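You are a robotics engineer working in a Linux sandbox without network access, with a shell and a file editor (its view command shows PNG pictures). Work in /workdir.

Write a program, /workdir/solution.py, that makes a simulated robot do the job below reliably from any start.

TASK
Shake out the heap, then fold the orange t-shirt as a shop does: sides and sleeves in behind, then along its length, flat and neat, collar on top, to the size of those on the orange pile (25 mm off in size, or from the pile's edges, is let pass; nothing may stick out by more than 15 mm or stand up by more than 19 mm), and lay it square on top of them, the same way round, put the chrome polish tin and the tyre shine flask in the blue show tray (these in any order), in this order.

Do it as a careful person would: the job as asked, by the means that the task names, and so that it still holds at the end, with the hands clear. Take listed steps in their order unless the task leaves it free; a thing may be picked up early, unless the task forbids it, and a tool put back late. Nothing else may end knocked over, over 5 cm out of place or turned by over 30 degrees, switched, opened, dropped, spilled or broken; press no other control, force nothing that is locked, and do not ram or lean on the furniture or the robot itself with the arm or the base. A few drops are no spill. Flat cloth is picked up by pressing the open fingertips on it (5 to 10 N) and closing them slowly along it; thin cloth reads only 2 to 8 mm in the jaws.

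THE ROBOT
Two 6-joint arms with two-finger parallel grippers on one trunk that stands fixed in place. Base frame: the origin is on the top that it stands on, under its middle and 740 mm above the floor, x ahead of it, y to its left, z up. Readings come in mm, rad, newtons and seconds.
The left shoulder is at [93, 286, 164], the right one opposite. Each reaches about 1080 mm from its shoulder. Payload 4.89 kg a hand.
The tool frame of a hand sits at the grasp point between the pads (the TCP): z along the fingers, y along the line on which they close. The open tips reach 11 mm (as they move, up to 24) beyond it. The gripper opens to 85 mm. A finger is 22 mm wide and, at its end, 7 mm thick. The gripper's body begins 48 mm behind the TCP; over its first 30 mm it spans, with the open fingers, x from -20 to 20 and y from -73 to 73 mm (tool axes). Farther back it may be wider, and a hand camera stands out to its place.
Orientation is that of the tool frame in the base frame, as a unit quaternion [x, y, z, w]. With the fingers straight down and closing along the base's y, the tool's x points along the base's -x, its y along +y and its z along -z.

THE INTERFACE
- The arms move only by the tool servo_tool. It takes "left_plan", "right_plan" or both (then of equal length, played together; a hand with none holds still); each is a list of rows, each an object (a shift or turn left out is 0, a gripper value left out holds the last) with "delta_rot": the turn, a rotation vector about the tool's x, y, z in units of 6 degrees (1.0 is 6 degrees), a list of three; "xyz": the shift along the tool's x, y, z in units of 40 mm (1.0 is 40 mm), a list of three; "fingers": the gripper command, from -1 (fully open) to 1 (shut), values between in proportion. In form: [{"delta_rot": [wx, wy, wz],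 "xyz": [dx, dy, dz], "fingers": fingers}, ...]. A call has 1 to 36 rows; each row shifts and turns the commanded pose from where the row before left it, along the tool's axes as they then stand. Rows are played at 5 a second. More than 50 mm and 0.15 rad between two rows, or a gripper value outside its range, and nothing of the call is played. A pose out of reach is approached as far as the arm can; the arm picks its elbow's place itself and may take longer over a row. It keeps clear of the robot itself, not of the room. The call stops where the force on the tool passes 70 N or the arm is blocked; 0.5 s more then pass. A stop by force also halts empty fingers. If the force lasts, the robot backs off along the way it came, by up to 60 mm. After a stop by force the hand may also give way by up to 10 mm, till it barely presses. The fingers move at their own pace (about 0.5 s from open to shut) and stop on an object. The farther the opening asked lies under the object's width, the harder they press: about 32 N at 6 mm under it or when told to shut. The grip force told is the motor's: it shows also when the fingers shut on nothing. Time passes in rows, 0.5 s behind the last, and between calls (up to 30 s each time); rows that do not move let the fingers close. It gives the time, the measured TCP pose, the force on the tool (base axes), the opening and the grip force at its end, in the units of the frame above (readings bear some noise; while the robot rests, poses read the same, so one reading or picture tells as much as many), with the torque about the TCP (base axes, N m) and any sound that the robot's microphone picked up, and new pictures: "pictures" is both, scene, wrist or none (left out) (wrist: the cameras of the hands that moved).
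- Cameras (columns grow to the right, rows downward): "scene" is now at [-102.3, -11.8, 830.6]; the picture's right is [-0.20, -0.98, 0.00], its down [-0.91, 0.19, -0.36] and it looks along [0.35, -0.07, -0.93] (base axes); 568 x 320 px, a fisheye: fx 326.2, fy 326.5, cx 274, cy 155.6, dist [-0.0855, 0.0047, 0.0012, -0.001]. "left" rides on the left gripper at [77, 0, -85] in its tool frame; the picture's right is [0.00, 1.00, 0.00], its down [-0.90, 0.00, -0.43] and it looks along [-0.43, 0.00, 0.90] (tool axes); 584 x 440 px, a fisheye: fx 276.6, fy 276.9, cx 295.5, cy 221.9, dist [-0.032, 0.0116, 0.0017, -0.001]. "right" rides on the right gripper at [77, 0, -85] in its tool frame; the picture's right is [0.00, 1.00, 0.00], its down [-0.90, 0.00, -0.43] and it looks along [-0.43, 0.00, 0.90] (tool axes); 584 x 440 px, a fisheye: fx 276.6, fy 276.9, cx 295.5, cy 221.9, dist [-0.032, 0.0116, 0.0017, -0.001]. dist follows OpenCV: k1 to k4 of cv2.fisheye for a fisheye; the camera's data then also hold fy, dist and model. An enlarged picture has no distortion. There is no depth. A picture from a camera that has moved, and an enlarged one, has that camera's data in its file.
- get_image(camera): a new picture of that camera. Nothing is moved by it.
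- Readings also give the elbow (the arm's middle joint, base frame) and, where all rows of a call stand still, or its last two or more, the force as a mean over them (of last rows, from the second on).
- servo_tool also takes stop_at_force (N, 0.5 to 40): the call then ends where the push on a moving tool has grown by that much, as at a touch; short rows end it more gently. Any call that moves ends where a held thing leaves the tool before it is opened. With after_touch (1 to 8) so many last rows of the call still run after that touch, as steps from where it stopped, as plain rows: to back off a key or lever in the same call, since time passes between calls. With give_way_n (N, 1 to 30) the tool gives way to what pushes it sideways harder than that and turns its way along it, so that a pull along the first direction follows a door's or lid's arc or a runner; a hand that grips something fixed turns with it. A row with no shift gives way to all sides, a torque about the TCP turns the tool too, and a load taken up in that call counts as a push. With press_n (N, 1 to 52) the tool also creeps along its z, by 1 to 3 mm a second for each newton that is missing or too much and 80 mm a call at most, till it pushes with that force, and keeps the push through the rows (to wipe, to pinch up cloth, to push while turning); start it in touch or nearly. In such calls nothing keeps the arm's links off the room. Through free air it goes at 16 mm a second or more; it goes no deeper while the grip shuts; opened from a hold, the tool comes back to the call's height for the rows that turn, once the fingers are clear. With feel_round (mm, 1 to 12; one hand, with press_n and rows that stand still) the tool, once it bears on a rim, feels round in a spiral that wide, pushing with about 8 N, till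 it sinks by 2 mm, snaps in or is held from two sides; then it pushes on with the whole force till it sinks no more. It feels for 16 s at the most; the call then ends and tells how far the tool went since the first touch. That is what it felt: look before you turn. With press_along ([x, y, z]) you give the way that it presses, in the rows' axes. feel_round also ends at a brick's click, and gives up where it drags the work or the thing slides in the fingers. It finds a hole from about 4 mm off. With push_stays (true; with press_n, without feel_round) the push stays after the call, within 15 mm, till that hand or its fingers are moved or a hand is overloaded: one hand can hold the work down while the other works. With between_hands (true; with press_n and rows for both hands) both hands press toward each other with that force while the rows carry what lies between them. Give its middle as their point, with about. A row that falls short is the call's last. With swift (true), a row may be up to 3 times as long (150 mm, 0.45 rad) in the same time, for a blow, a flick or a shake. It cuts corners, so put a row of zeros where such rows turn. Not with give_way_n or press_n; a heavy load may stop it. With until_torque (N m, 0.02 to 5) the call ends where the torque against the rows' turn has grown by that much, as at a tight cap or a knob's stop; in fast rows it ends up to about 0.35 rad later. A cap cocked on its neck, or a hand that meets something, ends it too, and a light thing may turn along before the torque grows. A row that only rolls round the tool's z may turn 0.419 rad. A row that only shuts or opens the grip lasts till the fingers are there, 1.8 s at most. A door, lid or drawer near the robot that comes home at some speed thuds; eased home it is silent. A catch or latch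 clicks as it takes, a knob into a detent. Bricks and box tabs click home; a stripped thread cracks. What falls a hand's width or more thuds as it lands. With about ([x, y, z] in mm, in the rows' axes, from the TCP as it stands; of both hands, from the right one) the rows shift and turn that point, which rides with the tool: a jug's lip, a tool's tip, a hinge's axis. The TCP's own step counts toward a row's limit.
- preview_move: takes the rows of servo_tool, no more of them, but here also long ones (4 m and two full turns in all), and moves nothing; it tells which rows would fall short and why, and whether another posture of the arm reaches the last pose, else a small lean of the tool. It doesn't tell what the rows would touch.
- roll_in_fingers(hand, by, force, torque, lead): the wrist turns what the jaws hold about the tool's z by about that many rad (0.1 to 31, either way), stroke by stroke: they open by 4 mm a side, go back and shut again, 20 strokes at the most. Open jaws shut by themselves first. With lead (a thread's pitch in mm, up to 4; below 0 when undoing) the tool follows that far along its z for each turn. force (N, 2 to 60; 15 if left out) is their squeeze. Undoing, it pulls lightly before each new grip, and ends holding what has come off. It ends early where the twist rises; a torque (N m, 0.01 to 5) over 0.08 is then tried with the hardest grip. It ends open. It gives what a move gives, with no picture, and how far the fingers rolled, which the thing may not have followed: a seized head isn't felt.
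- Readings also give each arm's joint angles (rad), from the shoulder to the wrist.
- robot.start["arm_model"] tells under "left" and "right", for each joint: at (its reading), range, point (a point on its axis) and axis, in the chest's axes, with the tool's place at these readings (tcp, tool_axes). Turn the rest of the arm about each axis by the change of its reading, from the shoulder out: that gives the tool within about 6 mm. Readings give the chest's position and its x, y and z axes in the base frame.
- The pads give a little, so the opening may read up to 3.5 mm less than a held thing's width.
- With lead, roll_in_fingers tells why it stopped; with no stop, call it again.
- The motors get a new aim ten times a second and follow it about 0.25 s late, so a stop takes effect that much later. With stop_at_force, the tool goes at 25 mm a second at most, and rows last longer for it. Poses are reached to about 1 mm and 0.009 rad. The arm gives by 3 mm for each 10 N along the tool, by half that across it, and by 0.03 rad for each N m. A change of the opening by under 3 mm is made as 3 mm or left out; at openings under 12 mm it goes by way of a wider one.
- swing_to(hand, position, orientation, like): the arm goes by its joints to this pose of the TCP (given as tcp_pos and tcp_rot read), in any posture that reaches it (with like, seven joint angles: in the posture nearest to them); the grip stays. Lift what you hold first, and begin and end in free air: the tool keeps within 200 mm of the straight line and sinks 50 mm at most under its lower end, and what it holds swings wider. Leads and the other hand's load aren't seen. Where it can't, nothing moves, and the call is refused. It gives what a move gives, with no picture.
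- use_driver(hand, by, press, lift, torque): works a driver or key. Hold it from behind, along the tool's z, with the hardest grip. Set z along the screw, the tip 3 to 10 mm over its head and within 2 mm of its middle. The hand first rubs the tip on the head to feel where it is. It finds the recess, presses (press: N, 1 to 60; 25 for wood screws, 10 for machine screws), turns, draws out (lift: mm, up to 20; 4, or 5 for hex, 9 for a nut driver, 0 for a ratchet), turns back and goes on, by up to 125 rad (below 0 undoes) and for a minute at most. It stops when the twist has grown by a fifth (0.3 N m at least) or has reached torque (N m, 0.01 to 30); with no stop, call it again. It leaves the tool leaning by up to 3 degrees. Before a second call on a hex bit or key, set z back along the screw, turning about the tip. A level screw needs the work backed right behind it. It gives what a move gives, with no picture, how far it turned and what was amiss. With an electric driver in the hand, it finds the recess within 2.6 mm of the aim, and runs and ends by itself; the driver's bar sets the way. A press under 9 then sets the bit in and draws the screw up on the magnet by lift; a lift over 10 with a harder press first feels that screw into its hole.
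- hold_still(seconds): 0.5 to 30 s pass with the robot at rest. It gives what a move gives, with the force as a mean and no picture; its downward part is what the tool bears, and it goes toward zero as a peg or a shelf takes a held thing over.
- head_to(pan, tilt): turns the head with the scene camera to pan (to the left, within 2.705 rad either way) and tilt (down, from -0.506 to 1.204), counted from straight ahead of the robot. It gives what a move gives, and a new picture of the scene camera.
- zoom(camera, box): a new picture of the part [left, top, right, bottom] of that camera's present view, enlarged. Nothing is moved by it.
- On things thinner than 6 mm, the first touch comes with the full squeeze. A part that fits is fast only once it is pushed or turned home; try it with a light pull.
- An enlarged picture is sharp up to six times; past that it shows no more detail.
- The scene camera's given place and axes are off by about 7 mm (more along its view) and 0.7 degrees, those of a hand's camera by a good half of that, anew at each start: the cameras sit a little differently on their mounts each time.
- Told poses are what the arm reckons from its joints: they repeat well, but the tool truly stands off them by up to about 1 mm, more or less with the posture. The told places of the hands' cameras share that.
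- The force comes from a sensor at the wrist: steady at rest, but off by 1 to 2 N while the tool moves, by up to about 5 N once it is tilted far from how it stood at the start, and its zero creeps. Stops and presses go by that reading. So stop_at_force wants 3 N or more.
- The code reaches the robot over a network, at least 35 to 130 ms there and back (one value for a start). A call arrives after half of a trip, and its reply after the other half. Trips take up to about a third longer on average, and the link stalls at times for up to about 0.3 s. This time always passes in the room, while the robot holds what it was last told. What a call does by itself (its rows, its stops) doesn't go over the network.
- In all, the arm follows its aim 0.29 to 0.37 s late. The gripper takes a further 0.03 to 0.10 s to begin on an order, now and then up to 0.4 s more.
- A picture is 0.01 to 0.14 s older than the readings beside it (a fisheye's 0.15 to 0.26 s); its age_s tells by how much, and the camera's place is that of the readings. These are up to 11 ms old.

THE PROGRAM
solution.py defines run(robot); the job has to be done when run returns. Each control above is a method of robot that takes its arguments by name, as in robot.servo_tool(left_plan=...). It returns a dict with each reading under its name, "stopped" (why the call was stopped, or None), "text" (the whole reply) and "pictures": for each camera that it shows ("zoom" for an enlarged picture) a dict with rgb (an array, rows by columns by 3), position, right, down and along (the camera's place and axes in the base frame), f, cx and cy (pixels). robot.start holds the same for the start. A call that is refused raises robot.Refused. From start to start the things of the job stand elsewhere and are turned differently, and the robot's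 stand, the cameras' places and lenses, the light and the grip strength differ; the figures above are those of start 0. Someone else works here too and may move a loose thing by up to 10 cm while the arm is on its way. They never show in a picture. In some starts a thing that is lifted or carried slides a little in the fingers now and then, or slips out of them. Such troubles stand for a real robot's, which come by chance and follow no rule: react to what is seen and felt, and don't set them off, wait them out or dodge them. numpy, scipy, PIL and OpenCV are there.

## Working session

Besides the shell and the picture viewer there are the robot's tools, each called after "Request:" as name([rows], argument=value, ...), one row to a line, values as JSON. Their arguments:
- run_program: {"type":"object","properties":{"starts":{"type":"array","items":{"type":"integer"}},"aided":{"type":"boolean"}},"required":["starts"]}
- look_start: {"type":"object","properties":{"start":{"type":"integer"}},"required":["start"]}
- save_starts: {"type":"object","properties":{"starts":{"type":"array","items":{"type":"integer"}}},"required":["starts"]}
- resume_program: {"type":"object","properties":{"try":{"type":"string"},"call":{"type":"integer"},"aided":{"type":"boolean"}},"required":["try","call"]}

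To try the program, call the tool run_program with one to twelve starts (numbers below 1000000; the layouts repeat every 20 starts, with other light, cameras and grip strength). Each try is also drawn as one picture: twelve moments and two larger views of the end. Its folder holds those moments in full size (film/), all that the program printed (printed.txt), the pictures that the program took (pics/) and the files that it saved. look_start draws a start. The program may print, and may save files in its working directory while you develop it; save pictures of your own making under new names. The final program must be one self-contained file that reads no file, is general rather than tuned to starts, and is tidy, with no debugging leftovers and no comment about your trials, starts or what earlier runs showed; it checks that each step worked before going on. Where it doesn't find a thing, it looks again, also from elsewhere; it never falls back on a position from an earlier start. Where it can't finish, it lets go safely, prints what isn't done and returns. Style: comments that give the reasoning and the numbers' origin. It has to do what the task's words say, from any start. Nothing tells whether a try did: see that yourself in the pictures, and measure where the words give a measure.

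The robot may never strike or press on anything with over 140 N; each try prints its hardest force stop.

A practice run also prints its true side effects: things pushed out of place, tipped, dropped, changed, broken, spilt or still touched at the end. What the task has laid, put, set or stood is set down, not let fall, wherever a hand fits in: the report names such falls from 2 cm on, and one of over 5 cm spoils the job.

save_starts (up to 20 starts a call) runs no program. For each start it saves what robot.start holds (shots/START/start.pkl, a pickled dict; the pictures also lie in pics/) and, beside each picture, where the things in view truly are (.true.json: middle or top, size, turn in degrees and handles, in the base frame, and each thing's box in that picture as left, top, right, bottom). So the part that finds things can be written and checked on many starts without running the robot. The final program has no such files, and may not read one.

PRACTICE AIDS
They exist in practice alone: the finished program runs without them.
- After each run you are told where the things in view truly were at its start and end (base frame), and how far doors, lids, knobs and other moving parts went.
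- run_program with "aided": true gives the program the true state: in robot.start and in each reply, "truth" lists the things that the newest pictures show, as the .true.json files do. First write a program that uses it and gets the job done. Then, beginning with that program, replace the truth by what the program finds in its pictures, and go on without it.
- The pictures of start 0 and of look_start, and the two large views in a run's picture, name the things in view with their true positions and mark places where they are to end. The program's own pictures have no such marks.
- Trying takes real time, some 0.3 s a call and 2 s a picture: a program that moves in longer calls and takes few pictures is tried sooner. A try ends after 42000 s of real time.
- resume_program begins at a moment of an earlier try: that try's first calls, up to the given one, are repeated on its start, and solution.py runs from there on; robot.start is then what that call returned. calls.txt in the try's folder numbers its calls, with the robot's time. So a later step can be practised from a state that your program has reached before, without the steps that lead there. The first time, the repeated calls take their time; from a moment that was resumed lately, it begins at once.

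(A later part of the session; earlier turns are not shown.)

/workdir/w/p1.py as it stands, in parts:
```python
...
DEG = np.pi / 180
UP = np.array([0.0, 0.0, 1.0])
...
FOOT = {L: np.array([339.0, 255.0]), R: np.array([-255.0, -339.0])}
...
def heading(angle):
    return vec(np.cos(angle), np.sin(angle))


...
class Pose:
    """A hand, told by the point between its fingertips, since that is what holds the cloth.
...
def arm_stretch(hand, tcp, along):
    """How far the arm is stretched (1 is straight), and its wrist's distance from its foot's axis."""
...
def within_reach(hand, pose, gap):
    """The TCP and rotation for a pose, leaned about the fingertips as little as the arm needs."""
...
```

```bash
cd /workdir; for s in 0 3 17 18 11; do echo "#### $s"; grep -E "^==|  ->|TROUBLE|stopped|      !|shift|truth|packet|Error|File" runs/008_start$s/log.txt | grep -v -E "locate|put_in|find_shirt|strip_site|== find_pile" | cut -c1-330; done
```

```text
#### 0
== survey () min 0.0
  -> find_pile Box([851.3  13.6] 0.0deg 286x372)
shift [-4. -2.  0.] edges -451.5 370.5 things_end 256 lane 482 Box([851.3  13.6] 0.0deg 286x372)
   truth polish board Box([  88.4 -328.8] -38.0deg 100x170) max u 180
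   truth folded orange t-shirt Box([849.9  21.2] 0.0deg 286x372) max u 993
   truth tyre shine flask Box([  60.1 -364.2] -38.0deg 44x30) max u 87
   truth chrome polish tin Box([ 115.3 -293.4] -38.0deg 52x52) max u 152
      ! left hand out of reach, approached as far as the arm can: row 10 (row 10: joint 3 at its end (1 is at the shoulder); short by 121.0 mm and 0.209 rad)
== shake_out (Blob(Box([ 538.7 -198.5] -84.2deg 220x247) area 41901 fill 0.77)) min 10.3
!!! TROUBLE g the shirt's lowest corner is not in view
== lay_diagonal (735) min 10.6
== lay_flat ([467.4  70. ], [ 372.4 -401.5]) min 10.8
== fold_sides ([634.3 153.5], [ 634.3 -435.5]) min 11.1
== fold_length (Box([ 478.  -164.5] 0.0deg 275x667), ([ 615.  -193.5], [ 341.  -193.5])) min 19.2
      ! left hand out of reach, approached as far as the arm can: row 8 (row 8: the arm would meet the other arm; short by 15.0 mm and 0.0 rad)
      ! right hand out of reach, approached as far as the arm can: row 8 (row 8: the arm would meet the other arm; short by 36.0 mm and 0.0 rad)
packet Box([ 478.  -246.5] 0.0deg 280x370)
== slide_pile (Box([796.7   6.9] 14.0deg 286x372)) min 19.5
!!! TROUBLE bring_pile_in_reach the pile can't be made out
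shift [-4. -2.  0.] edges -451.5 370.5 things_end 256 lane 482 Box([851.3  13.6] 0.0deg 286x372)
   truth polish board Box([  88.4 -328.8] -38.0deg 100x170) max u 180
   truth folded orange t-shirt Box([789.8  10.6] 14.0deg 286x372) max u 974
   truth tyre shine flask Box([  60.1 -364.2] -38.0deg 44x30) max u 87
   truth chrome polish tin Box([ 115.3 -293.4] -38.0deg 52x52) max u 152
   truth blue show tray Box([189.5 -87.7] -3.0deg 130x170) max u 259
   truth white washing tub Box([ 935.5 -311.8] -1.0deg 290x220) max u 1082
== stack (Box([ 478.  -246.5] 0.0deg 280x370)) min 22.5
 59 servo_tool  8 wall  17.3 t=135.8 | L [ 590.7 -176.4    8.4] y-89 l39 w14.5 g0 F[ 0.1  0.1 -0.7] | R [ 364.4 -175.8    7.7] y-90 l39 w0.0 g25 F[ 1.3  0.9 -1.1] stopped in row 8 (left hand): the force on the tool passed its limit at 70 N (the readings are from after the stop); the commanded pose is now the measured one
!!! TROUBLE g a move was stopped: stopped in row 8 (left hand): the force on the tool passed its limit at 70 N (the readings are from after the stop); the commanded pose is now the measured one
== return_pile () min 23.5
!!! TROUBLE g the pile can't be made out
shift [-4. -2.  0.] edges -451.5 370.5 things_end 256 lane 482 Box([851.3  13.6] 0.0deg 286x372)
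   truth polish board Box([  88.4 -328.8] -38.0deg 100x170) max u 180
   truth folded orange t-shirt Box([790.5  11.3] 14.0deg 286x372) max u 974
   truth tyre shine flask Box([  60.1 -364.2] -38.0deg 44x30) max u 87
   truth chrome polish tin Box([ 115.3 -293.4] -38.0deg 52x52) max u 152
   truth blue show tray Box([189.5 -87.7] -3.0deg 130x170) max u 259
   truth white washing tub Box([ 935.5 -311.8] -1.0deg 290x220) max u 1082
 91 servo_tool  5 wall   3.2 t=180.1 | R [194.5 -52.5  45. ] y-93 l0 w44.0 g18 F[ 0.4 -0.2 -0.1] stopped in row 5 (right hand): the force on the tool changed by as much as was asked; the commanded pose now lies on the row's line, as far along as the tool go
115 servo_tool  6 wall   3.4 t=211.6 | R [ 189.9 -129.3   13.3] y86 l0 w51.2 g17 F[ 0.3 -0.7  1.3] stopped in row 6 (right hand): the force on the tool changed by as much as was asked; the commanded pose now lies on the row's line, as far along as the tool go
#### 3
== survey () min 0.0
  -> find_pile Box([940.8  66.6] -0.6deg 286x372)
shift [1.5 5.5 0. ] edges -397.5 421.5 things_end 333 lane 564 Box([940.8  66.6] -0.6deg 286x372)
   truth folded orange t-shirt Box([941.2  70. ] -1.0deg 286x372) max u 1087
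   truth polish board Box([ 239.  -277.2] -49.0deg 100x170) max u 336
   truth tyre shine flask Box([ 205.1 -306.9] -49.0deg 44x30) max u 231
   truth chrome polish tin Box([ 272.9 -247.5] -49.0deg 52x52) max u 310
      ! left hand out of reach, approached as far as the arm can: row 9 (row 9: joint 3 at its end (1 is at the shoulder); short by 47.0 mm and 0.087 rad)
== shake_out (Blob(Box([ 593. -141.] -82.5deg 214x253) area 42738 fill 0.79)) min 7.9
!!! TROUBLE g the shirt's lowest corner is not in view
== lay_diagonal (735) min 8.8
== lay_flat ([549.4  70. ], [ 454.4 -347.5]) min 9.0
== fold_sides ([651. 160.], [ 651.  -381.5]) min 9.3
== fold_length (Box([ 626.  -125.5] 0.0deg 275x667), ([ 763.  -154.5], [ 489.  -154.5])) min 18.0
      ! right hand out of reach, approached as far as the arm can: row 7 (row 7: the arm would meet the other arm; short by 19.0 mm and 0.0 rad)
packet Box([ 626.  -192.5] 0.0deg 280x370)
== slide_pile (Box([901.1  61.3] 15.7deg 286x372)) min 18.2
!!! TROUBLE bring_pile_in_reach the pile can't be made out
shift [1.5 5.5 0. ] edges -397.5 421.5 things_end 333 lane 564 Box([940.8  66.6] -0.6deg 286x372)
   truth folded orange t-shirt Box([886.   71.4] 10.0deg 286x372) max u 1059
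   truth polish board Box([ 239.  -277.2] -49.0deg 100x170) max u 336
   truth tyre shine flask Box([ 205.1 -306.9] -49.0deg 44x30) max u 231
   truth chrome polish tin Box([ 272.9 -247.5] -49.0deg 52x52) max u 310
   truth blue show tray Box([182.4 -63.6] 0.0deg 130x170) max u 247
   truth white washing tub Box([1002.  -275.1] 0.0deg 290x220) max u 1147
== stack (Box([ 626.  -192.5] 0.0deg 280x370)) min 19.7
 58 servo_tool  2 wall  33.9 t=134.9 | L [ 767.3 -124.    14.8] y-89 l10 w68.0 g2 F[2.2 0.4 4.9] | R [ 489.  -121.7    8.1] y-90 l11 w60.3 g0 F[-0.6  0.2  0.1] stopped in row 2 (left hand): the force on the tool passed its limit at 70 N (the readings are from after the stop); the commanded pose is now the measured one
!!! TROUBLE g a move was stopped: stopped in row 2 (left hand): the force on the tool passed its limit at 70 N (the readings are from after the stop); the commanded pose is now the measured one
== return_pile () min 20.3
!!! TROUBLE g the pile can't be made out
shift [1.5 5.5 0. ] edges -397.5 421.5 things_end 333 lane 564 Box([940.8  66.6] -0.6deg 286x372)
   truth folded orange t-shirt Box([883.2  65.8] 6.0deg 286x372) max u 1045
   truth polish board Box([ 239.  -277.2] -49.0deg 100x170) max u 336
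   truth tyre shine flask Box([ 205.1 -306.9] -49.0deg 44x30) max u 231
   truth chrome polish tin Box([ 272.9 -247.5] -49.0deg 52x52) max u 310
   truth blue show tray Box([182.4 -63.6] 0.0deg 130x170) max u 247
   truth white washing tub Box([1002.  -275.1] 0.0deg 290x220) max u 1147
 87 servo_tool  6 wall   3.1 t=176.1 | R [176.1 -27.6  48.5] y-90 l0 w44.0 g27 F[0.2 0.4 0.2] stopped in row 6 (right hand): the force on the tool changed by as much as was asked; the commanded pose now lies on the row's line, as far along as the tool go
111 servo_tool  6 wall   3.5 t=207.0 | R [ 176.  -103.8   14.3] y90 l0 w50.8 g18 F[0.5 0.6 0.7] stopped in row 6 (right hand): the force on the tool changed by as much as was asked; the commanded pose now lies on the row's line, as far along as the tool go
#### 17
== survey () min 0.0
  -> find_pile Box([814.8 -27.8] -6.1deg 286x372)
shift [-1.5 -1.   0. ] edges -495.0 322.5 things_end 243 lane 448 Box([814.8 -27.8] -6.1deg 286x372)
   truth polish board Box([ 154.9 -381.1] -89.0deg 100x170) max u 241
   truth tyre shine flask Box([ 109.6 -382.5] -89.0deg 44x30) max u 125
   truth chrome polish tin Box([ 200.1 -379.7] -89.0deg 52x52) max u 227
   truth folded orange t-shirt Box([815.3 -23.3] -6.0deg 286x372) max u 977
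      ! left hand out of reach, approached as far as the arm can: row 9 (row 9: joint 3 at its end (1 is at the shoulder); short by 46.0 mm and 0.07 rad)
== shake_out (Blob(Box([ 483.9 -248.6] -86.0deg 224x243) area 41024 fill 0.75)) min 8.2
!!! TROUBLE g the shirt's lowest corner is not in view
== lay_diagonal (735) min 8.6
== lay_flat ([432.9  55. ], [ 337.9 -445. ]) min 8.8
== fold_sides ([578.8 110. ], [ 578.8 -479. ]) min 9.1
== fold_length (Box([ 478. -168.] 0.0deg 275x667), ([ 615. -197.], [ 341. -197.])) min 9.4
      ! left hand out of reach, approached as far as the arm can: row 8 (row 8: the arm would meet the other arm; short by 20.0 mm and 0.0 rad)
      ! right hand out of reach, approached as far as the arm can: row 8 (row 8: the arm would meet the other arm; short by 29.0 mm and 0.0 rad)
packet Box([ 478. -290.] 0.0deg 280x370)
== slide_pile (Box([765.  -31.3] 14.3deg 286x372)) min 9.7
  -> find_pile Box([751.9 -21.2] 8.7deg 286x372)
shift [-1.5 -1.   0. ] edges -495.0 322.5 things_end 243 lane 448 Box([814.8 -27.8] -6.1deg 286x372)
   truth polish board Box([ 154.9 -381.1] -89.0deg 100x170) max u 241
   truth tyre shine flask Box([ 109.6 -382.5] -89.0deg 44x30) max u 125
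   truth chrome polish tin Box([ 200.1 -379.7] -89.0deg 52x52) max u 227
   truth folded orange t-shirt Box([749.5 -17. ] 8.0deg 286x372) max u 917
   truth blue show tray Box([  86.3 -179.6] 32.0deg 130x170) max u 186
   truth white washing tub Box([ 894.5 -350. ] 0.0deg 290x220) max u 1039
== stack (Box([ 478. -290.] 0.0deg 280x370)) min 10.0
 52 servo_tool  2 wall   1.4 t=124.0 | L [ 616.2 -220.1   33.3] y-89 l11 w60.0 g0 F[-0.8 -0.9  0.7] | R [ 340.9 -219.7   25.9] y-90 l11 w60.0 g0 F[-0.1  0.1  0. ] stopped in row 2 (left hand): the force on the tool passed its limit at 70 N (the readings are from after the stop); the commanded pose is now the measured one
!!! TROUBLE g a move was stopped: stopped in row 2 (left hand): the force on the tool passed its limit at 70 N (the readings are from after the stop); the commanded pose is now the measured one
== return_pile () min 10.0
  -> find_pile Box([749.7 -17.6] 7.9deg 286x372)
== slide_pile (Box([814.8 -27.8] -6.1deg 286x372)) min 10.1
  -> find_pile Box([809.8 -25.3] -2.7deg 286x372)
shift [-1.5 -1.   0. ] edges -495.0 322.5 things_end 243 lane 448 Box([814.8 -27.8] -6.1deg 286x372)
   truth polish board Box([ 154.9 -381.1] -89.0deg 100x170) max u 241
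   truth tyre shine flask Box([ 109.6 -382.5] -89.0deg 44x30) max u 125
   truth chrome polish tin Box([ 200.1 -379.7] -89.0deg 52x52) max u 227
   truth folded orange t-shirt Box([811.8 -19.8] -3.0deg 286x372) max u 964
   truth blue show tray Box([  86.3 -179.6] 32.0deg 130x170) max u 186
   truth white washing tub Box([ 894.5 -350. ] 0.0deg 290x220) max u 1039
 80 servo_tool  6 wall   3.8 t=163.9 | R [  64.1 -142.2   46.4] y-58 l0 w44.0 g18 F[0.4 0.1 0.7] stopped in row 6 (right hand): the force on the tool changed by as much as was asked; the commanded pose now lies on the row's line, as far along as the tool go
      ! right hand out of reach, approached as far as the arm can: row 8 (row 8: joint 6 at its end (1 is at the shoulder); short by 1.0 mm and 0.14 rad)
      ! right hand out of reach, approached as far as the arm can: row 2 (row 2: joint 6 at its end (1 is at the shoulder); short by 13.0 mm and 0.401 rad)
!!! TROUBLE g a hand can't get to its goal
      ! right hand out of reach, approached as far as the arm can: row 2 (row 2: joint 6 at its end (1 is at the shoulder); short by 35.0 mm and 0.401 rad)
      ! right hand out of reach, approached as far as the arm can: row 1 (row 1: joint 6 at its end (1 is at the shoulder); short by 35.0 mm and 0.401 rad)
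  File "solution.py", line 1041, in run
  File "solution.py", line 553, in withdraw
  File "solution.py", line 227, in move
  File "solution.py", line 229, in move
#### 18
== survey () min 0.0
  -> find_pile Box([916.1  -8.6] -16.4deg 286x372)
shift [-5. -4.  0.] edges -499.5 319.5 things_end 338 lane 532 Box([916.1  -8.6] -16.4deg 286x372)
   truth folded orange t-shirt Box([915.7  -3.5] -17.0deg 286x372) max u 1107
   truth polish board Box([ 248.2 -317.5] 85.0deg 100x170) max u 337
   truth tyre shine flask Box([ 202.9 -313.2] 85.0deg 44x30) max u 220
   truth chrome polish tin Box([ 292.7 -321. ] 85.0deg 52x52) max u 321
      ! left hand out of reach, approached as far as the arm can: row 8 (row 8: joint 3 at its end (1 is at the shoulder); short by 35.0 mm and 0.052 rad)
== shake_out (Blob(Box([ 572.2 -241.6] -79.6deg 210x231) area 36895 fill 0.76)) min 6.9
!!! TROUBLE g the shirt's lowest corner is not in view
== lay_diagonal (735) min 7.3
== lay_flat ([517.   50.5], [ 422.  -449.5]) min 7.6
== fold_sides ([651.  105.5], [ 651.  -483.5]) min 7.9
== fold_length (Box([ 540.5 -177.5] 0.0deg 275x667), ([ 677.5 -206.5], [ 403.5 -206.5])) min 8.2
      ! left hand out of reach, approached as far as the arm can: row 8 (row 8: the arm would meet the other arm; short by 12.0 mm and 0.0 rad)
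packet Box([ 540.5 -294.5] 0.0deg 280x370)
== slide_pile (Box([714.7  50.6] -16.4deg 286x372)) min 8.5
  -> find_pile Box([713.8  47.1] -13.4deg 286x372)
shift [-5. -4.  0.] edges -499.5 319.5 things_end 338 lane 532 Box([916.1  -8.6] -16.4deg 286x372)
   truth folded orange t-shirt Box([714.2  50.9] -14.0deg 286x372) max u 898
   truth polish board Box([ 248.2 -317.5] 85.0deg 100x170) max u 337
   truth tyre shine flask Box([ 202.9 -313.2] 85.0deg 44x30) max u 220
   truth chrome polish tin Box([ 292.7 -321. ] 85.0deg 52x52) max u 321
   truth white washing tub Box([ 992.1 -369.8] 1.0deg 290x220) max u 1139
   truth blue show tray Box([ 187.4 -130.8] 27.0deg 130x170) max u 284
== stack (Box([ 540.5 -294.5] 0.0deg 280x370)) min 8.8
 53 servo_tool  8 wall   2.5 t=127.2 | L [ 655.  -225.1    6.6] y-90 l34 w13.6 g0 F[-0.1 -0.1  0.9] | R [ 428.2 -225.2   11.7] y-90 l34 w14.4 g0 F[0.8 1.2 1.9] stopped in row 7 (right hand): the arm was blocked (forearm on something outside); the commanded pose is now the measured one
!!! TROUBLE g a move was stopped: stopped in row 7 (right hand): the arm was blocked (forearm on something outside); the commanded pose is now the measured one
== return_pile () min 8.9
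  -> find_pile Box([712.6  47. ] -13.4deg 286x372)
== slide_pile (Box([916.1  -8.6] -16.4deg 286x372)) min 9.0
  -> find_pile Box([918.1  12.8] -9.5deg 286x372)
shift [-5. -4.  0.] edges -499.5 319.5 things_end 338 lane 532 Box([916.1  -8.6] -16.4deg 286x372)
   truth folded orange t-shirt Box([919.2  18.4] -10.0deg 286x372) max u 1092
   truth polish board Box([ 248.2 -317.5] 85.0deg 100x170) max u 337
   truth tyre shine flask Box([ 202.9 -313.2] 85.0deg 44x30) max u 220
   truth chrome polish tin Box([ 292.7 -321. ] 85.0deg 52x52) max u 321
   truth white washing tub Box([ 992.1 -369.8] 1.0deg 290x220) max u 1139
   truth blue show tray Box([ 187.4 -130.8] 27.0deg 130x170) max u 284
 81 servo_tool  6 wall   3.9 t=168.3 | R [177.4 -95.5  46.8] y-63 l0 w44.0 g24 F[0.1 0.1 0.3] stopped in row 6 (right hand): the force on the tool changed by as much as was asked; the commanded pose now lies on the row's line, as far along as the tool go
105 servo_tool  6 wall   4.0 t=199.3 | R [ 210.3 -164.5   14.1] y116 l0 w50.8 g19 F[0.4 0.3 0.7] stopped in row 6 (right hand): the force on the tool changed by as much as was asked; the commanded pose now lies on the row's line, as far along as the tool go
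#### 11
== survey () min 0.0
  -> find_pile Box([918.9 -29.3] -1.4deg 286x372)
shift [-2. 10.  0.] edges -504.0 322.5 things_end 334 lane 553 Box([918.9 -29.3] -1.4deg 286x372)
   truth folded orange t-shirt Box([917.1 -26.2] -2.0deg 286x372) max u 1067
   truth polish board Box([ 248.9 -379. ] -90.0deg 100x170) max u 334
   truth tyre shine flask Box([ 203.6 -379. ] -90.0deg 44x30) max u 219
   truth chrome polish tin Box([ 294.2 -379. ] -90.0deg 52x52) max u 320
      ! left hand out of reach, approached as far as the arm can: row 9 (row 9: joint 3 at its end (1 is at the shoulder); short by 46.0 mm and 0.07 rad)
== shake_out (Blob(Box([ 596.3 -253.3] -84.2deg 232x259) area 45182 fill 0.75)) min 9.5
!!! TROUBLE g the shirt's lowest corner is not in view
== lay_diagonal (735) min 9.9
== lay_flat ([537.9  46. ], [ 442.9 -454. ]) min 10.1
== fold_sides ([651. 101.], [ 651. -488.]) min 10.4
== fold_length (Box([ 537.5 -177. ] 0.0deg 275x667), ([ 674.5 -206. ], [ 400.5 -206. ])) min 10.7
packet Box([ 537.5 -299. ] 0.0deg 280x370)
== slide_pile (Box([829.3 -37.9] 12.4deg 286x372)) min 10.9
  -> find_pile Box([831.8 -42.1] 15.8deg 286x372)
== slide_pile (Box([817.3 -46.2] 15.8deg 286x372)) min 11.2
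  -> find_pile Box([817.1 -49.9] 17.7deg 286x372)
shift [-2. 10.  0.] edges -504.0 322.5 things_end 334 lane 553 Box([918.9 -29.3] -1.4deg 286x372)
   truth folded orange t-shirt Box([813.9 -48.8] 17.0deg 286x372) max u 1005
   truth polish board Box([ 248.9 -379. ] -90.0deg 100x170) max u 334
   truth tyre shine flask Box([ 203.6 -379. ] -90.0deg 44x30) max u 219
   truth chrome polish tin Box([ 294.2 -379. ] -90.0deg 52x52) max u 320
   truth blue show tray Box([ 232.6 -116.7] -26.0deg 130x170) max u 328
   truth white washing tub Box([ 950.4 -369.1] -2.0deg 290x220) max u 1099
== stack (Box([ 537.5 -299. ] 0.0deg 280x370)) min 11.4
 57 servo_tool  8 wall   3.8 t=143.0 | L [ 652.8 -229.5    9.7] y-89 l32 w13.5 g0 F[-0.2  0.6  0.5] | R [ 425.9 -227.9   22.1] y-90 l34 w14.0 g0 F[-1.2 -0.6 -0.2] stopped in row 7 (right hand): the arm was blocked (forearm on something outside); the commanded pose is now the measured one
!!! TROUBLE g a move was stopped: stopped in row 7 (right hand): the arm was blocked (forearm on something outside); the commanded pose is now the measured one
== return_pile () min 11.5
  -> find_pile Box([818.2 -48.3] 18.1deg 286x372)
== slide_pile (Box([918.9 -29.3] -1.4deg 286x372)) min 11.6
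  -> find_pile Box([911.4 -36.1] 0.0deg 286x372)
shift [-2. 10.  0.] edges -504.0 322.5 things_end 334 lane 553 Box([918.9 -29.3] -1.4deg 286x372)
   truth folded orange t-shirt Box([912.2 -33.9] 0.0deg 286x372) max u 1055
   truth polish board Box([ 248.2 -378.3] -90.0deg 100x170) max u 333
   truth tyre shine flask Box([ 202.9 -378.3] -90.0deg 44x30) max u 218
   truth chrome polish tin Box([ 293.4 -378.3] -90.0deg 52x52) max u 319
   truth blue show tray Box([ 232.6 -116.7] -26.0deg 130x170) max u 328
   truth white washing tub Box([ 950.4 -369.1] -2.0deg 290x220) max u 1099
112 servo_tool  5 wall   3.8 t=226.7 | R [ 217.8 -152.6   12.9] y63 l0 w50.7 g18 F[0.5 0.1 1.5] stopped in row 5 (right hand): the force on the tool changed by as much as was asked; the commanded pose now lies on the row's line, as far along as the tool go
```

```bash
cd /workdir; for s in 0 3 18 11; do echo "### $s"; grep -A60 -m1 "^probe" runs/008_start$s/log.txt | grep -v "      T" | cut -c1-175 | grep -E "probe.* (230|90)$|!|TROU|stopped" | head -12; done; cat > /tmp/reach.py <<'E'
import sys; sys.argv=['x']
exec(open('/workdir/w/dry.py').read())
for z in (10,50,75,130,200,300,335):
    out=[]
    for r in range(940,1120,20):
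        p=Pose(FOOT[R]+r*heading(15*DEG),z,-75*DEG,28*DEG*heading(15*DEG))
        tcp,rot=within_reach(R,p,0); al=rot.apply(UP); s,_=arm_stretch(R,tcp,al)
        out.append('%d:%d%s'%(r,np.degrees(np.arccos(-al[2])),'' if s<0.987 else '(%.3f)'%s))
    sys.stdout.write('%d %s\n'%(z,' '.join(out)))
E
python3 /tmp/reach.py
```

```text
### 0
probe -100 -90 250 230
probe -100 -90 250 90
### 3
probe -55 -90 250 230
probe -55 -90 250 90
### 18
probe -55 -90 300 230
probe -55 -90 300 90
### 11
probe -55 -180 250 230
probe -55 -180 250 90
10 940:27 960:27 980:27 1000:27 1020:27 1040:32 1060:39 1080:49 1100:61(0.998)
50 940:27 960:27 980:27 1000:27 1020:27 1040:32 1060:39 1080:49 1100:63(0.992)
75 940:27 960:27 980:27 1000:27 1020:27 1040:34 1060:39 1080:49 1100:65(0.990)
130 940:27 960:27 980:27 1000:27 1020:29 1040:36 1060:41 1080:50 1100:68
200 940:27 960:27 980:27 1000:28 1020:34 1040:39 1060:45 1080:54 1100:71
300 940:27 960:27 980:32 1000:36 1020:41 1040:47 1060:54 1080:63 1100:76(0.995)
335 940:27 960:32 980:36 1000:39 1020:45 1040:51 1060:57 1080:68 1100:77(1.001)
```

View /workdir/runs/008_start11/film.png

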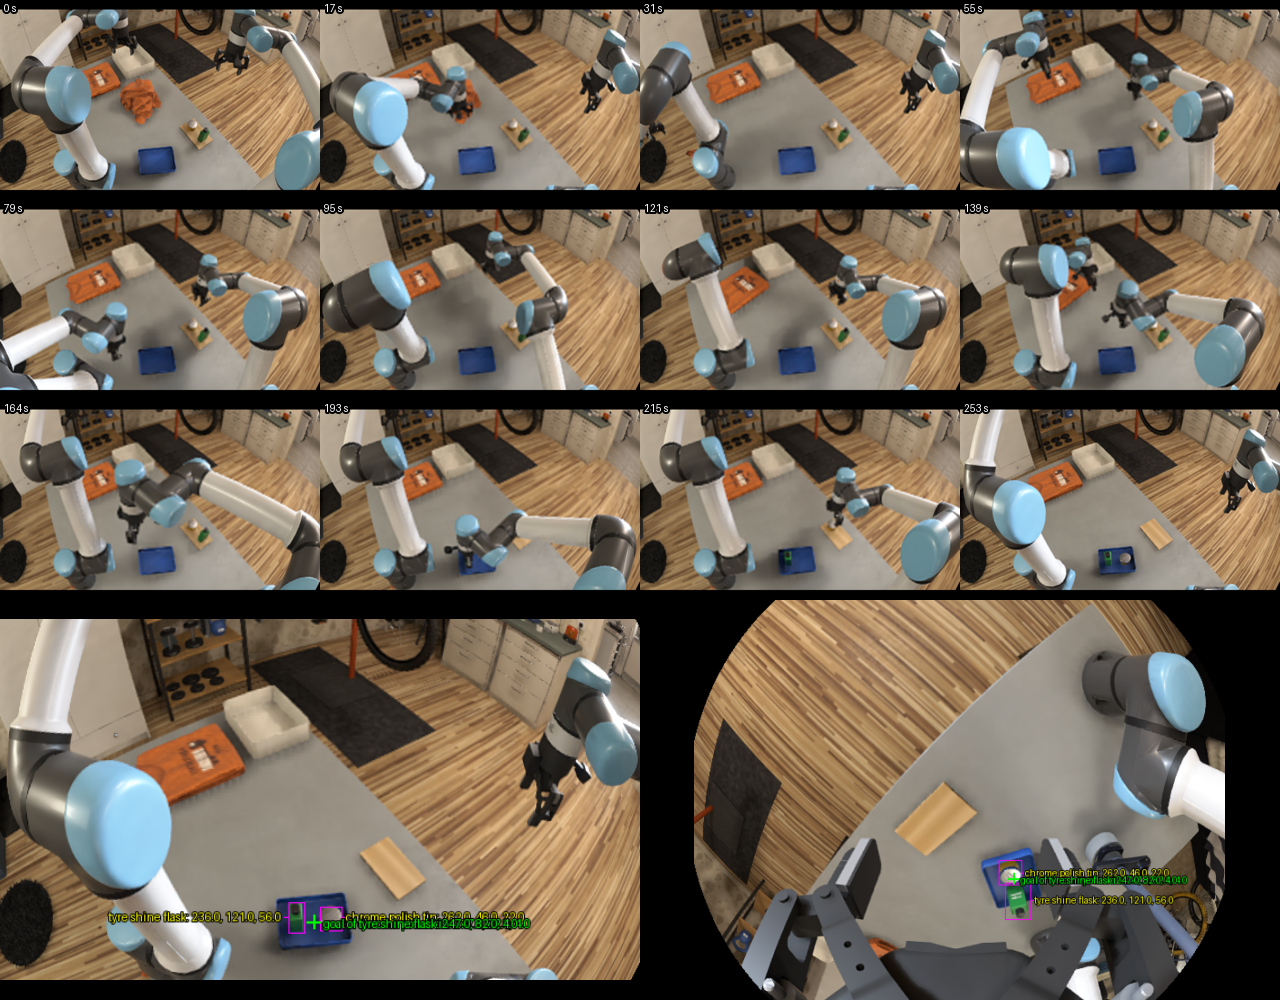

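```bash
cd /workdir; wc -l w/*.py; cat w/p1.py
```

```text
   43 w/dry.py
   11 w/e1.py
   66 w/e2.py
   48 w/e3.py
   81 w/e4.py
   43 w/geo.py
   62 w/hx.py
  131 w/lib0.py
  119 w/lib1.py
  229 w/p1.py
  248 w/p2.py
  468 w/p3.py
   40 w/r1.py
   11 w/show.py
   33 w/tv.py
   30 w/tv2.py
 1663 total
"""Folds a heaped t-shirt onto the pile of folded ones, then puts the tin and the flask in the tray.

Lengths are in mm and angles in rad. All places are in the bench's axes: u runs along the bench,
away from the robot, v across it to the left, z up from its top.

The shirt is handled in short actions. Each ends with the shirt lying free, and a picture from
above then decides on the next one, so a slip or a poor fold is simply met by an earlier action:

  heap -> held by two opposite corners -> flat, face up -> strip -> packet -> on the pile
"""
import cv2
import numpy as np
from scipy.spatial.transform import Rotation

L, R = "left", "right"
DEG = np.pi / 180
UP = np.array([0.0, 0.0, 1.0])
TO_BENCH = Rotation.from_rotvec(-45 * DEG * UP)  # the robot is mounted at 45 degrees to its bench
FINGERS_DOWN = Rotation.from_quat([0, 1, 0, 0])

# The arms, from robot.start["arm_model"]: where their feet stand, the shoulder's height, the length
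# of upper arm plus forearm, and the wrist's offsets (behind the TCP, sideways, along the last link).
FOOT = {L: np.array([339.0, 255.0]), R: np.array([-255.0, -339.0])}
SHOULDER_Z, ARM_LENGTH, WRIST_BACK, WRIST_SIDE, WRIST_LINK = 164, 817, 242, 134, 100
MAX_STRETCH = 0.985  # of ARM_LENGTH; the elbow's stop is just beyond
FOOT_CLEARANCE = 140  # the hand's own foot and shoulder keep the fingertips this far from their axis
OPEN = 85


class Trouble(Exception):
    """An action did not work out. The hands let go and the scene is looked at again."""


def vec(*values):
    return np.array(values, float)


def norm(a):
    return np.linalg.norm(a, axis=-1)


def unit(a):
    return a / norm(a)


def heading(angle):
    return vec(np.cos(angle), np.sin(angle))


def angle_of(d):
    return np.arctan2(d[1], d[0])


def left_of(d):
    return vec(-d[1], d[0])


def right_of(d):
    return vec(d[1], -d[0])


def wrap(angle, period=2 * np.pi):
    return (angle + period / 2) % period - period / 2


# ------------------------------------------------------------------------------------------ arms

def tip_reach(gap):
    """How far the fingertips stand beyond the TCP: they swing on 57 mm links, from 11 to 24 mm."""
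    return np.sqrt(57 ** 2 - (gap / 2 - 5.5) ** 2) - 32.7


def tilt(lean):
    """The turn that makes downward fingers point towards `lean`, by as many rad as it is long."""
    return Rotation.from_rotvec([lean[1], -lean[0], 0])


class Pose:
    """A hand, told by the point between its fingertips, since that is what holds the cloth.

    yaw is the way the hand's camera faces; the jaws close across it. gap None keeps the opening.
    """

    def __init__(self, at, z, yaw, lean=(0, 0), gap=None):
        self.at, self.z, self.yaw, self.lean, self.gap = vec(*at), z, yaw, vec(*lean), gap

    @classmethod
    def of(cls, tips, rotation):
        along = rotation.apply(UP)
        lean = along[:2] / max(norm(along[:2]), 1e-9) * np.arccos(np.clip(-along[2], -1, 1))
        facing = (tilt(lean).inv() * rotation).apply([-1, 0, 0])
        # The last joint's travel is centred on a hand that faces about 60 degrees to the right.
        return cls(tips[:2], tips[2], wrap(angle_of(facing) + 60 * DEG) - 60 * DEG, lean)

    @property
    def tips(self):
        return vec(*self.at, self.z)

    @property
    def rotation(self):
        return tilt(self.lean) * Rotation.from_rotvec(self.yaw * UP) * FINGERS_DOWN

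    def but(self, **changes):
        return Pose(**{**vars(self), **changes})

    def towards(self, other, share):
        return Pose(*(getattr(self, k) + share * (getattr(other, k) - getattr(self, k))
                      for k in ("at", "z", "yaw", "lean")))


def arm_stretch(hand, tcp, along):
    """How far the arm is stretched (1 is straight), and its wrist's distance from its foot's axis."""
    wrist = tcp - WRIST_BACK * along - vec(*FOOT[hand], SHOULDER_Z)
    radius = norm(wrist[..., :2])
    offset = np.arcsin(WRIST_SIDE / np.maximum(radius, WRIST_SIDE))
    swing = np.arctan2(wrist[..., 1], wrist[..., 0]) + (offset if hand == L else -offset)
    side = np.stack([-np.sin(swing), np.cos(swing), 0 * swing], -1)
    link = np.cross(along, side)
    forearm_end = wrist - WRIST_LINK * link / (norm(link)[..., None] + 1e-9)
    return np.sqrt(np.maximum(norm(forearm_end) ** 2 - WRIST_SIDE ** 2, 0)) / ARM_LENGTH, radius


def within_reach(hand, pose, gap):
    """The TCP and rotation for a pose, leaned about the fingertips as little as the arm needs."""
    outward = unit(pose.at - FOOT[hand])
    angles = np.arange(-100, 101) * DEG
    turns = Rotation.from_rotvec(np.outer(angles, [outward[1], -outward[0], 0]))
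    along = turns.apply(pose.rotation.apply(UP))
    tcp = pose.tips - tip_reach(gap) * along
    stretch, radius = arm_stretch(hand, tcp, along)
    # Near the bench the wrist must stay 268 mm from the foot's axis to clear the shoulder, above it 240.
    least_radius = np.interp(pose.z, [80, 180], [268, 240])
    excess = np.maximum(stretch - MAX_STRETCH, 0) * ARM_LENGTH + np.maximum(least_radius - radius, 0)
    best = int(np.argmin(excess + np.abs(angles) + 1e3 * (along[:, 2] > 0.05)))
    return tcp[best], turns[best] * pose.rotation


class Arms:
    """Turns waypoints into rows of servo_tool, and keeps the newest readings."""

    def __init__(self, robot):
        self.robot, self.state = robot, robot.start
        self.asked = {hand: self.gap(hand) for hand in (L, R)}

    def gap(self, hand):
        return min(self.state[hand + "_grip_width"], OPEN)

    def push(self, hand):
        """The upward force on the hand. Its zero creeps, so only differences count."""
        return self.state[hand + "_contact_force"][2]

    def tool(self, hand):
        return (TO_BENCH.apply(self.state[hand + "_tcp_pos"]),
                TO_BENCH * Rotation.from_quat(self.state[hand + "_tcp_rot"]))

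    def pose(self, hand):
        tcp, rotation = self.tool(hand)
        return Pose.of(tcp + tip_reach(self.asked[hand]) * rotation.apply(UP), rotation)

    def rows(self, ways, steps):
        """The rows for each hand, evenly paced within each leg, and the leg that each row belongs to."""
        last = {hand: self.tool(hand) for hand in ways}
        start = {hand: self.pose(hand) for hand in ways}
        gaps = dict(self.asked)
        plans, legs = {hand: [] for hand in ways}, []
        for leg, step in enumerate(steps):
            goal = {hand: way[min(leg, len(way) - 1)] for hand, way in ways.items()}
            before = dict(gaps)
            gaps.update({hand: g.gap for hand, g in goal.items() if g.gap is not None})

            def tool_at(hand, share):
                gap = before[hand] + share * (gaps[hand] - before[hand])
                return within_reach(hand, start[hand].towards(goal[hand], share), gap)

            turn = 0.42 if step > 50 else 0.14  # just under the limits of swift and plain rows
            shares, effort = np.linspace(0, 1, 13), np.zeros(13)
            for hand in ways:
                tools = [last[hand]] + [tool_at(hand, s) for s in shares[1:]]
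                for i, (a, b) in enumerate(zip(tools, tools[1:]), 1):
                    effort[i] = max(effort[i], norm(b[0] - a[0]) / step, (a[1].inv() * b[1]).magnitude() / turn, 1e-6)
            count = int(np.ceil(effort.sum()))
            for share in np.interp(np.arange(1, count + 1) / count, np.cumsum(effort) / effort.sum(), shares):
                moves = {}
                for hand in ways:
                    (p0, r0), (p1, r1) = last[hand], tool_at(hand, share)
                    moves[hand] = (p1 - p0, (r0.inv() * r1).as_rotvec(), r0)
                    last[hand] = p1, r1
                # The lean for reach can set in abruptly; such a row is cut up to stay within the limits.
                limit = 3 if step > 50 else 1
                parts = int(max(max(norm(d) / 49.5, norm(w) / 0.149) for d, w, _ in moves.values()) / limit) + 1
                for part in range(parts):
                    legs.append(leg)
                    for hand, (shift, spin, r0) in moves.items():
                        axes = r0 * Rotation.from_rotvec(spin * part / parts)
                        row = {"xyz": (axes.inv().apply(shift) / parts / 40).tolist(),
                               "delta_rot": (spin / parts / (6 * DEG)).tolist()}
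                        if goal[hand].gap is not None:
                            row["fingers"] = float(1 - 2 * goal[hand].gap / OPEN)
                        plans[hand].append(row)
            start = goal
        return plans, legs

    def move(self, ways, step=48, **options):
        """Plays the hands' lists of poses together. step is the mm per row, one for all legs or one each."""
        count = max(map(len, ways.values()))
        steps = list(np.broadcast_to(step, count))
        plans, legs = self.rows(ways, steps)
        if max(steps) > 50:
            options["swift"] = True
        for first in range(0, len(legs), 36):
            part = {hand: plan[first:first + 36] for hand, plan in plans.items()}
            self.state = self.robot.servo_tool(**{hand + "_plan": rows for hand, rows in part.items()}, **options)
            short = [int(text.split()[1].strip(",")) for key, text in self.state.items() if "out of reach" in key]
            for hand, rows in part.items():
                for row in rows[:min(short, default=36)]:
                    self.asked[hand] = (1 - row["fingers"]) * OPEN / 2 if "fingers" in row else self.asked[hand]
            if self.state["stopped"]:
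                self.asked.update({hand: self.gap(hand) for hand in ways})
                if "stop_at_force" in options:
                    return
                raise Trouble("a move was stopped: " + self.state["stopped"])
            if short:
                # A row that falls short ends the call. A waypoint may be skipped, the goal may not.
                leg = legs[first + min(short) - 1] + 1
                if leg < count:
                    rest = {hand: way[min(leg, len(way) - 1):] for hand, way in ways.items()}
                    return self.move(rest, steps[leg:], **{k: v for k, v in options.items() if k != "swift"})
                if any(norm(self.pose(hand).tips - way[-1].tips) > 15 for hand, way in ways.items()):
                    raise Trouble("a hand can't get to its goal")
```

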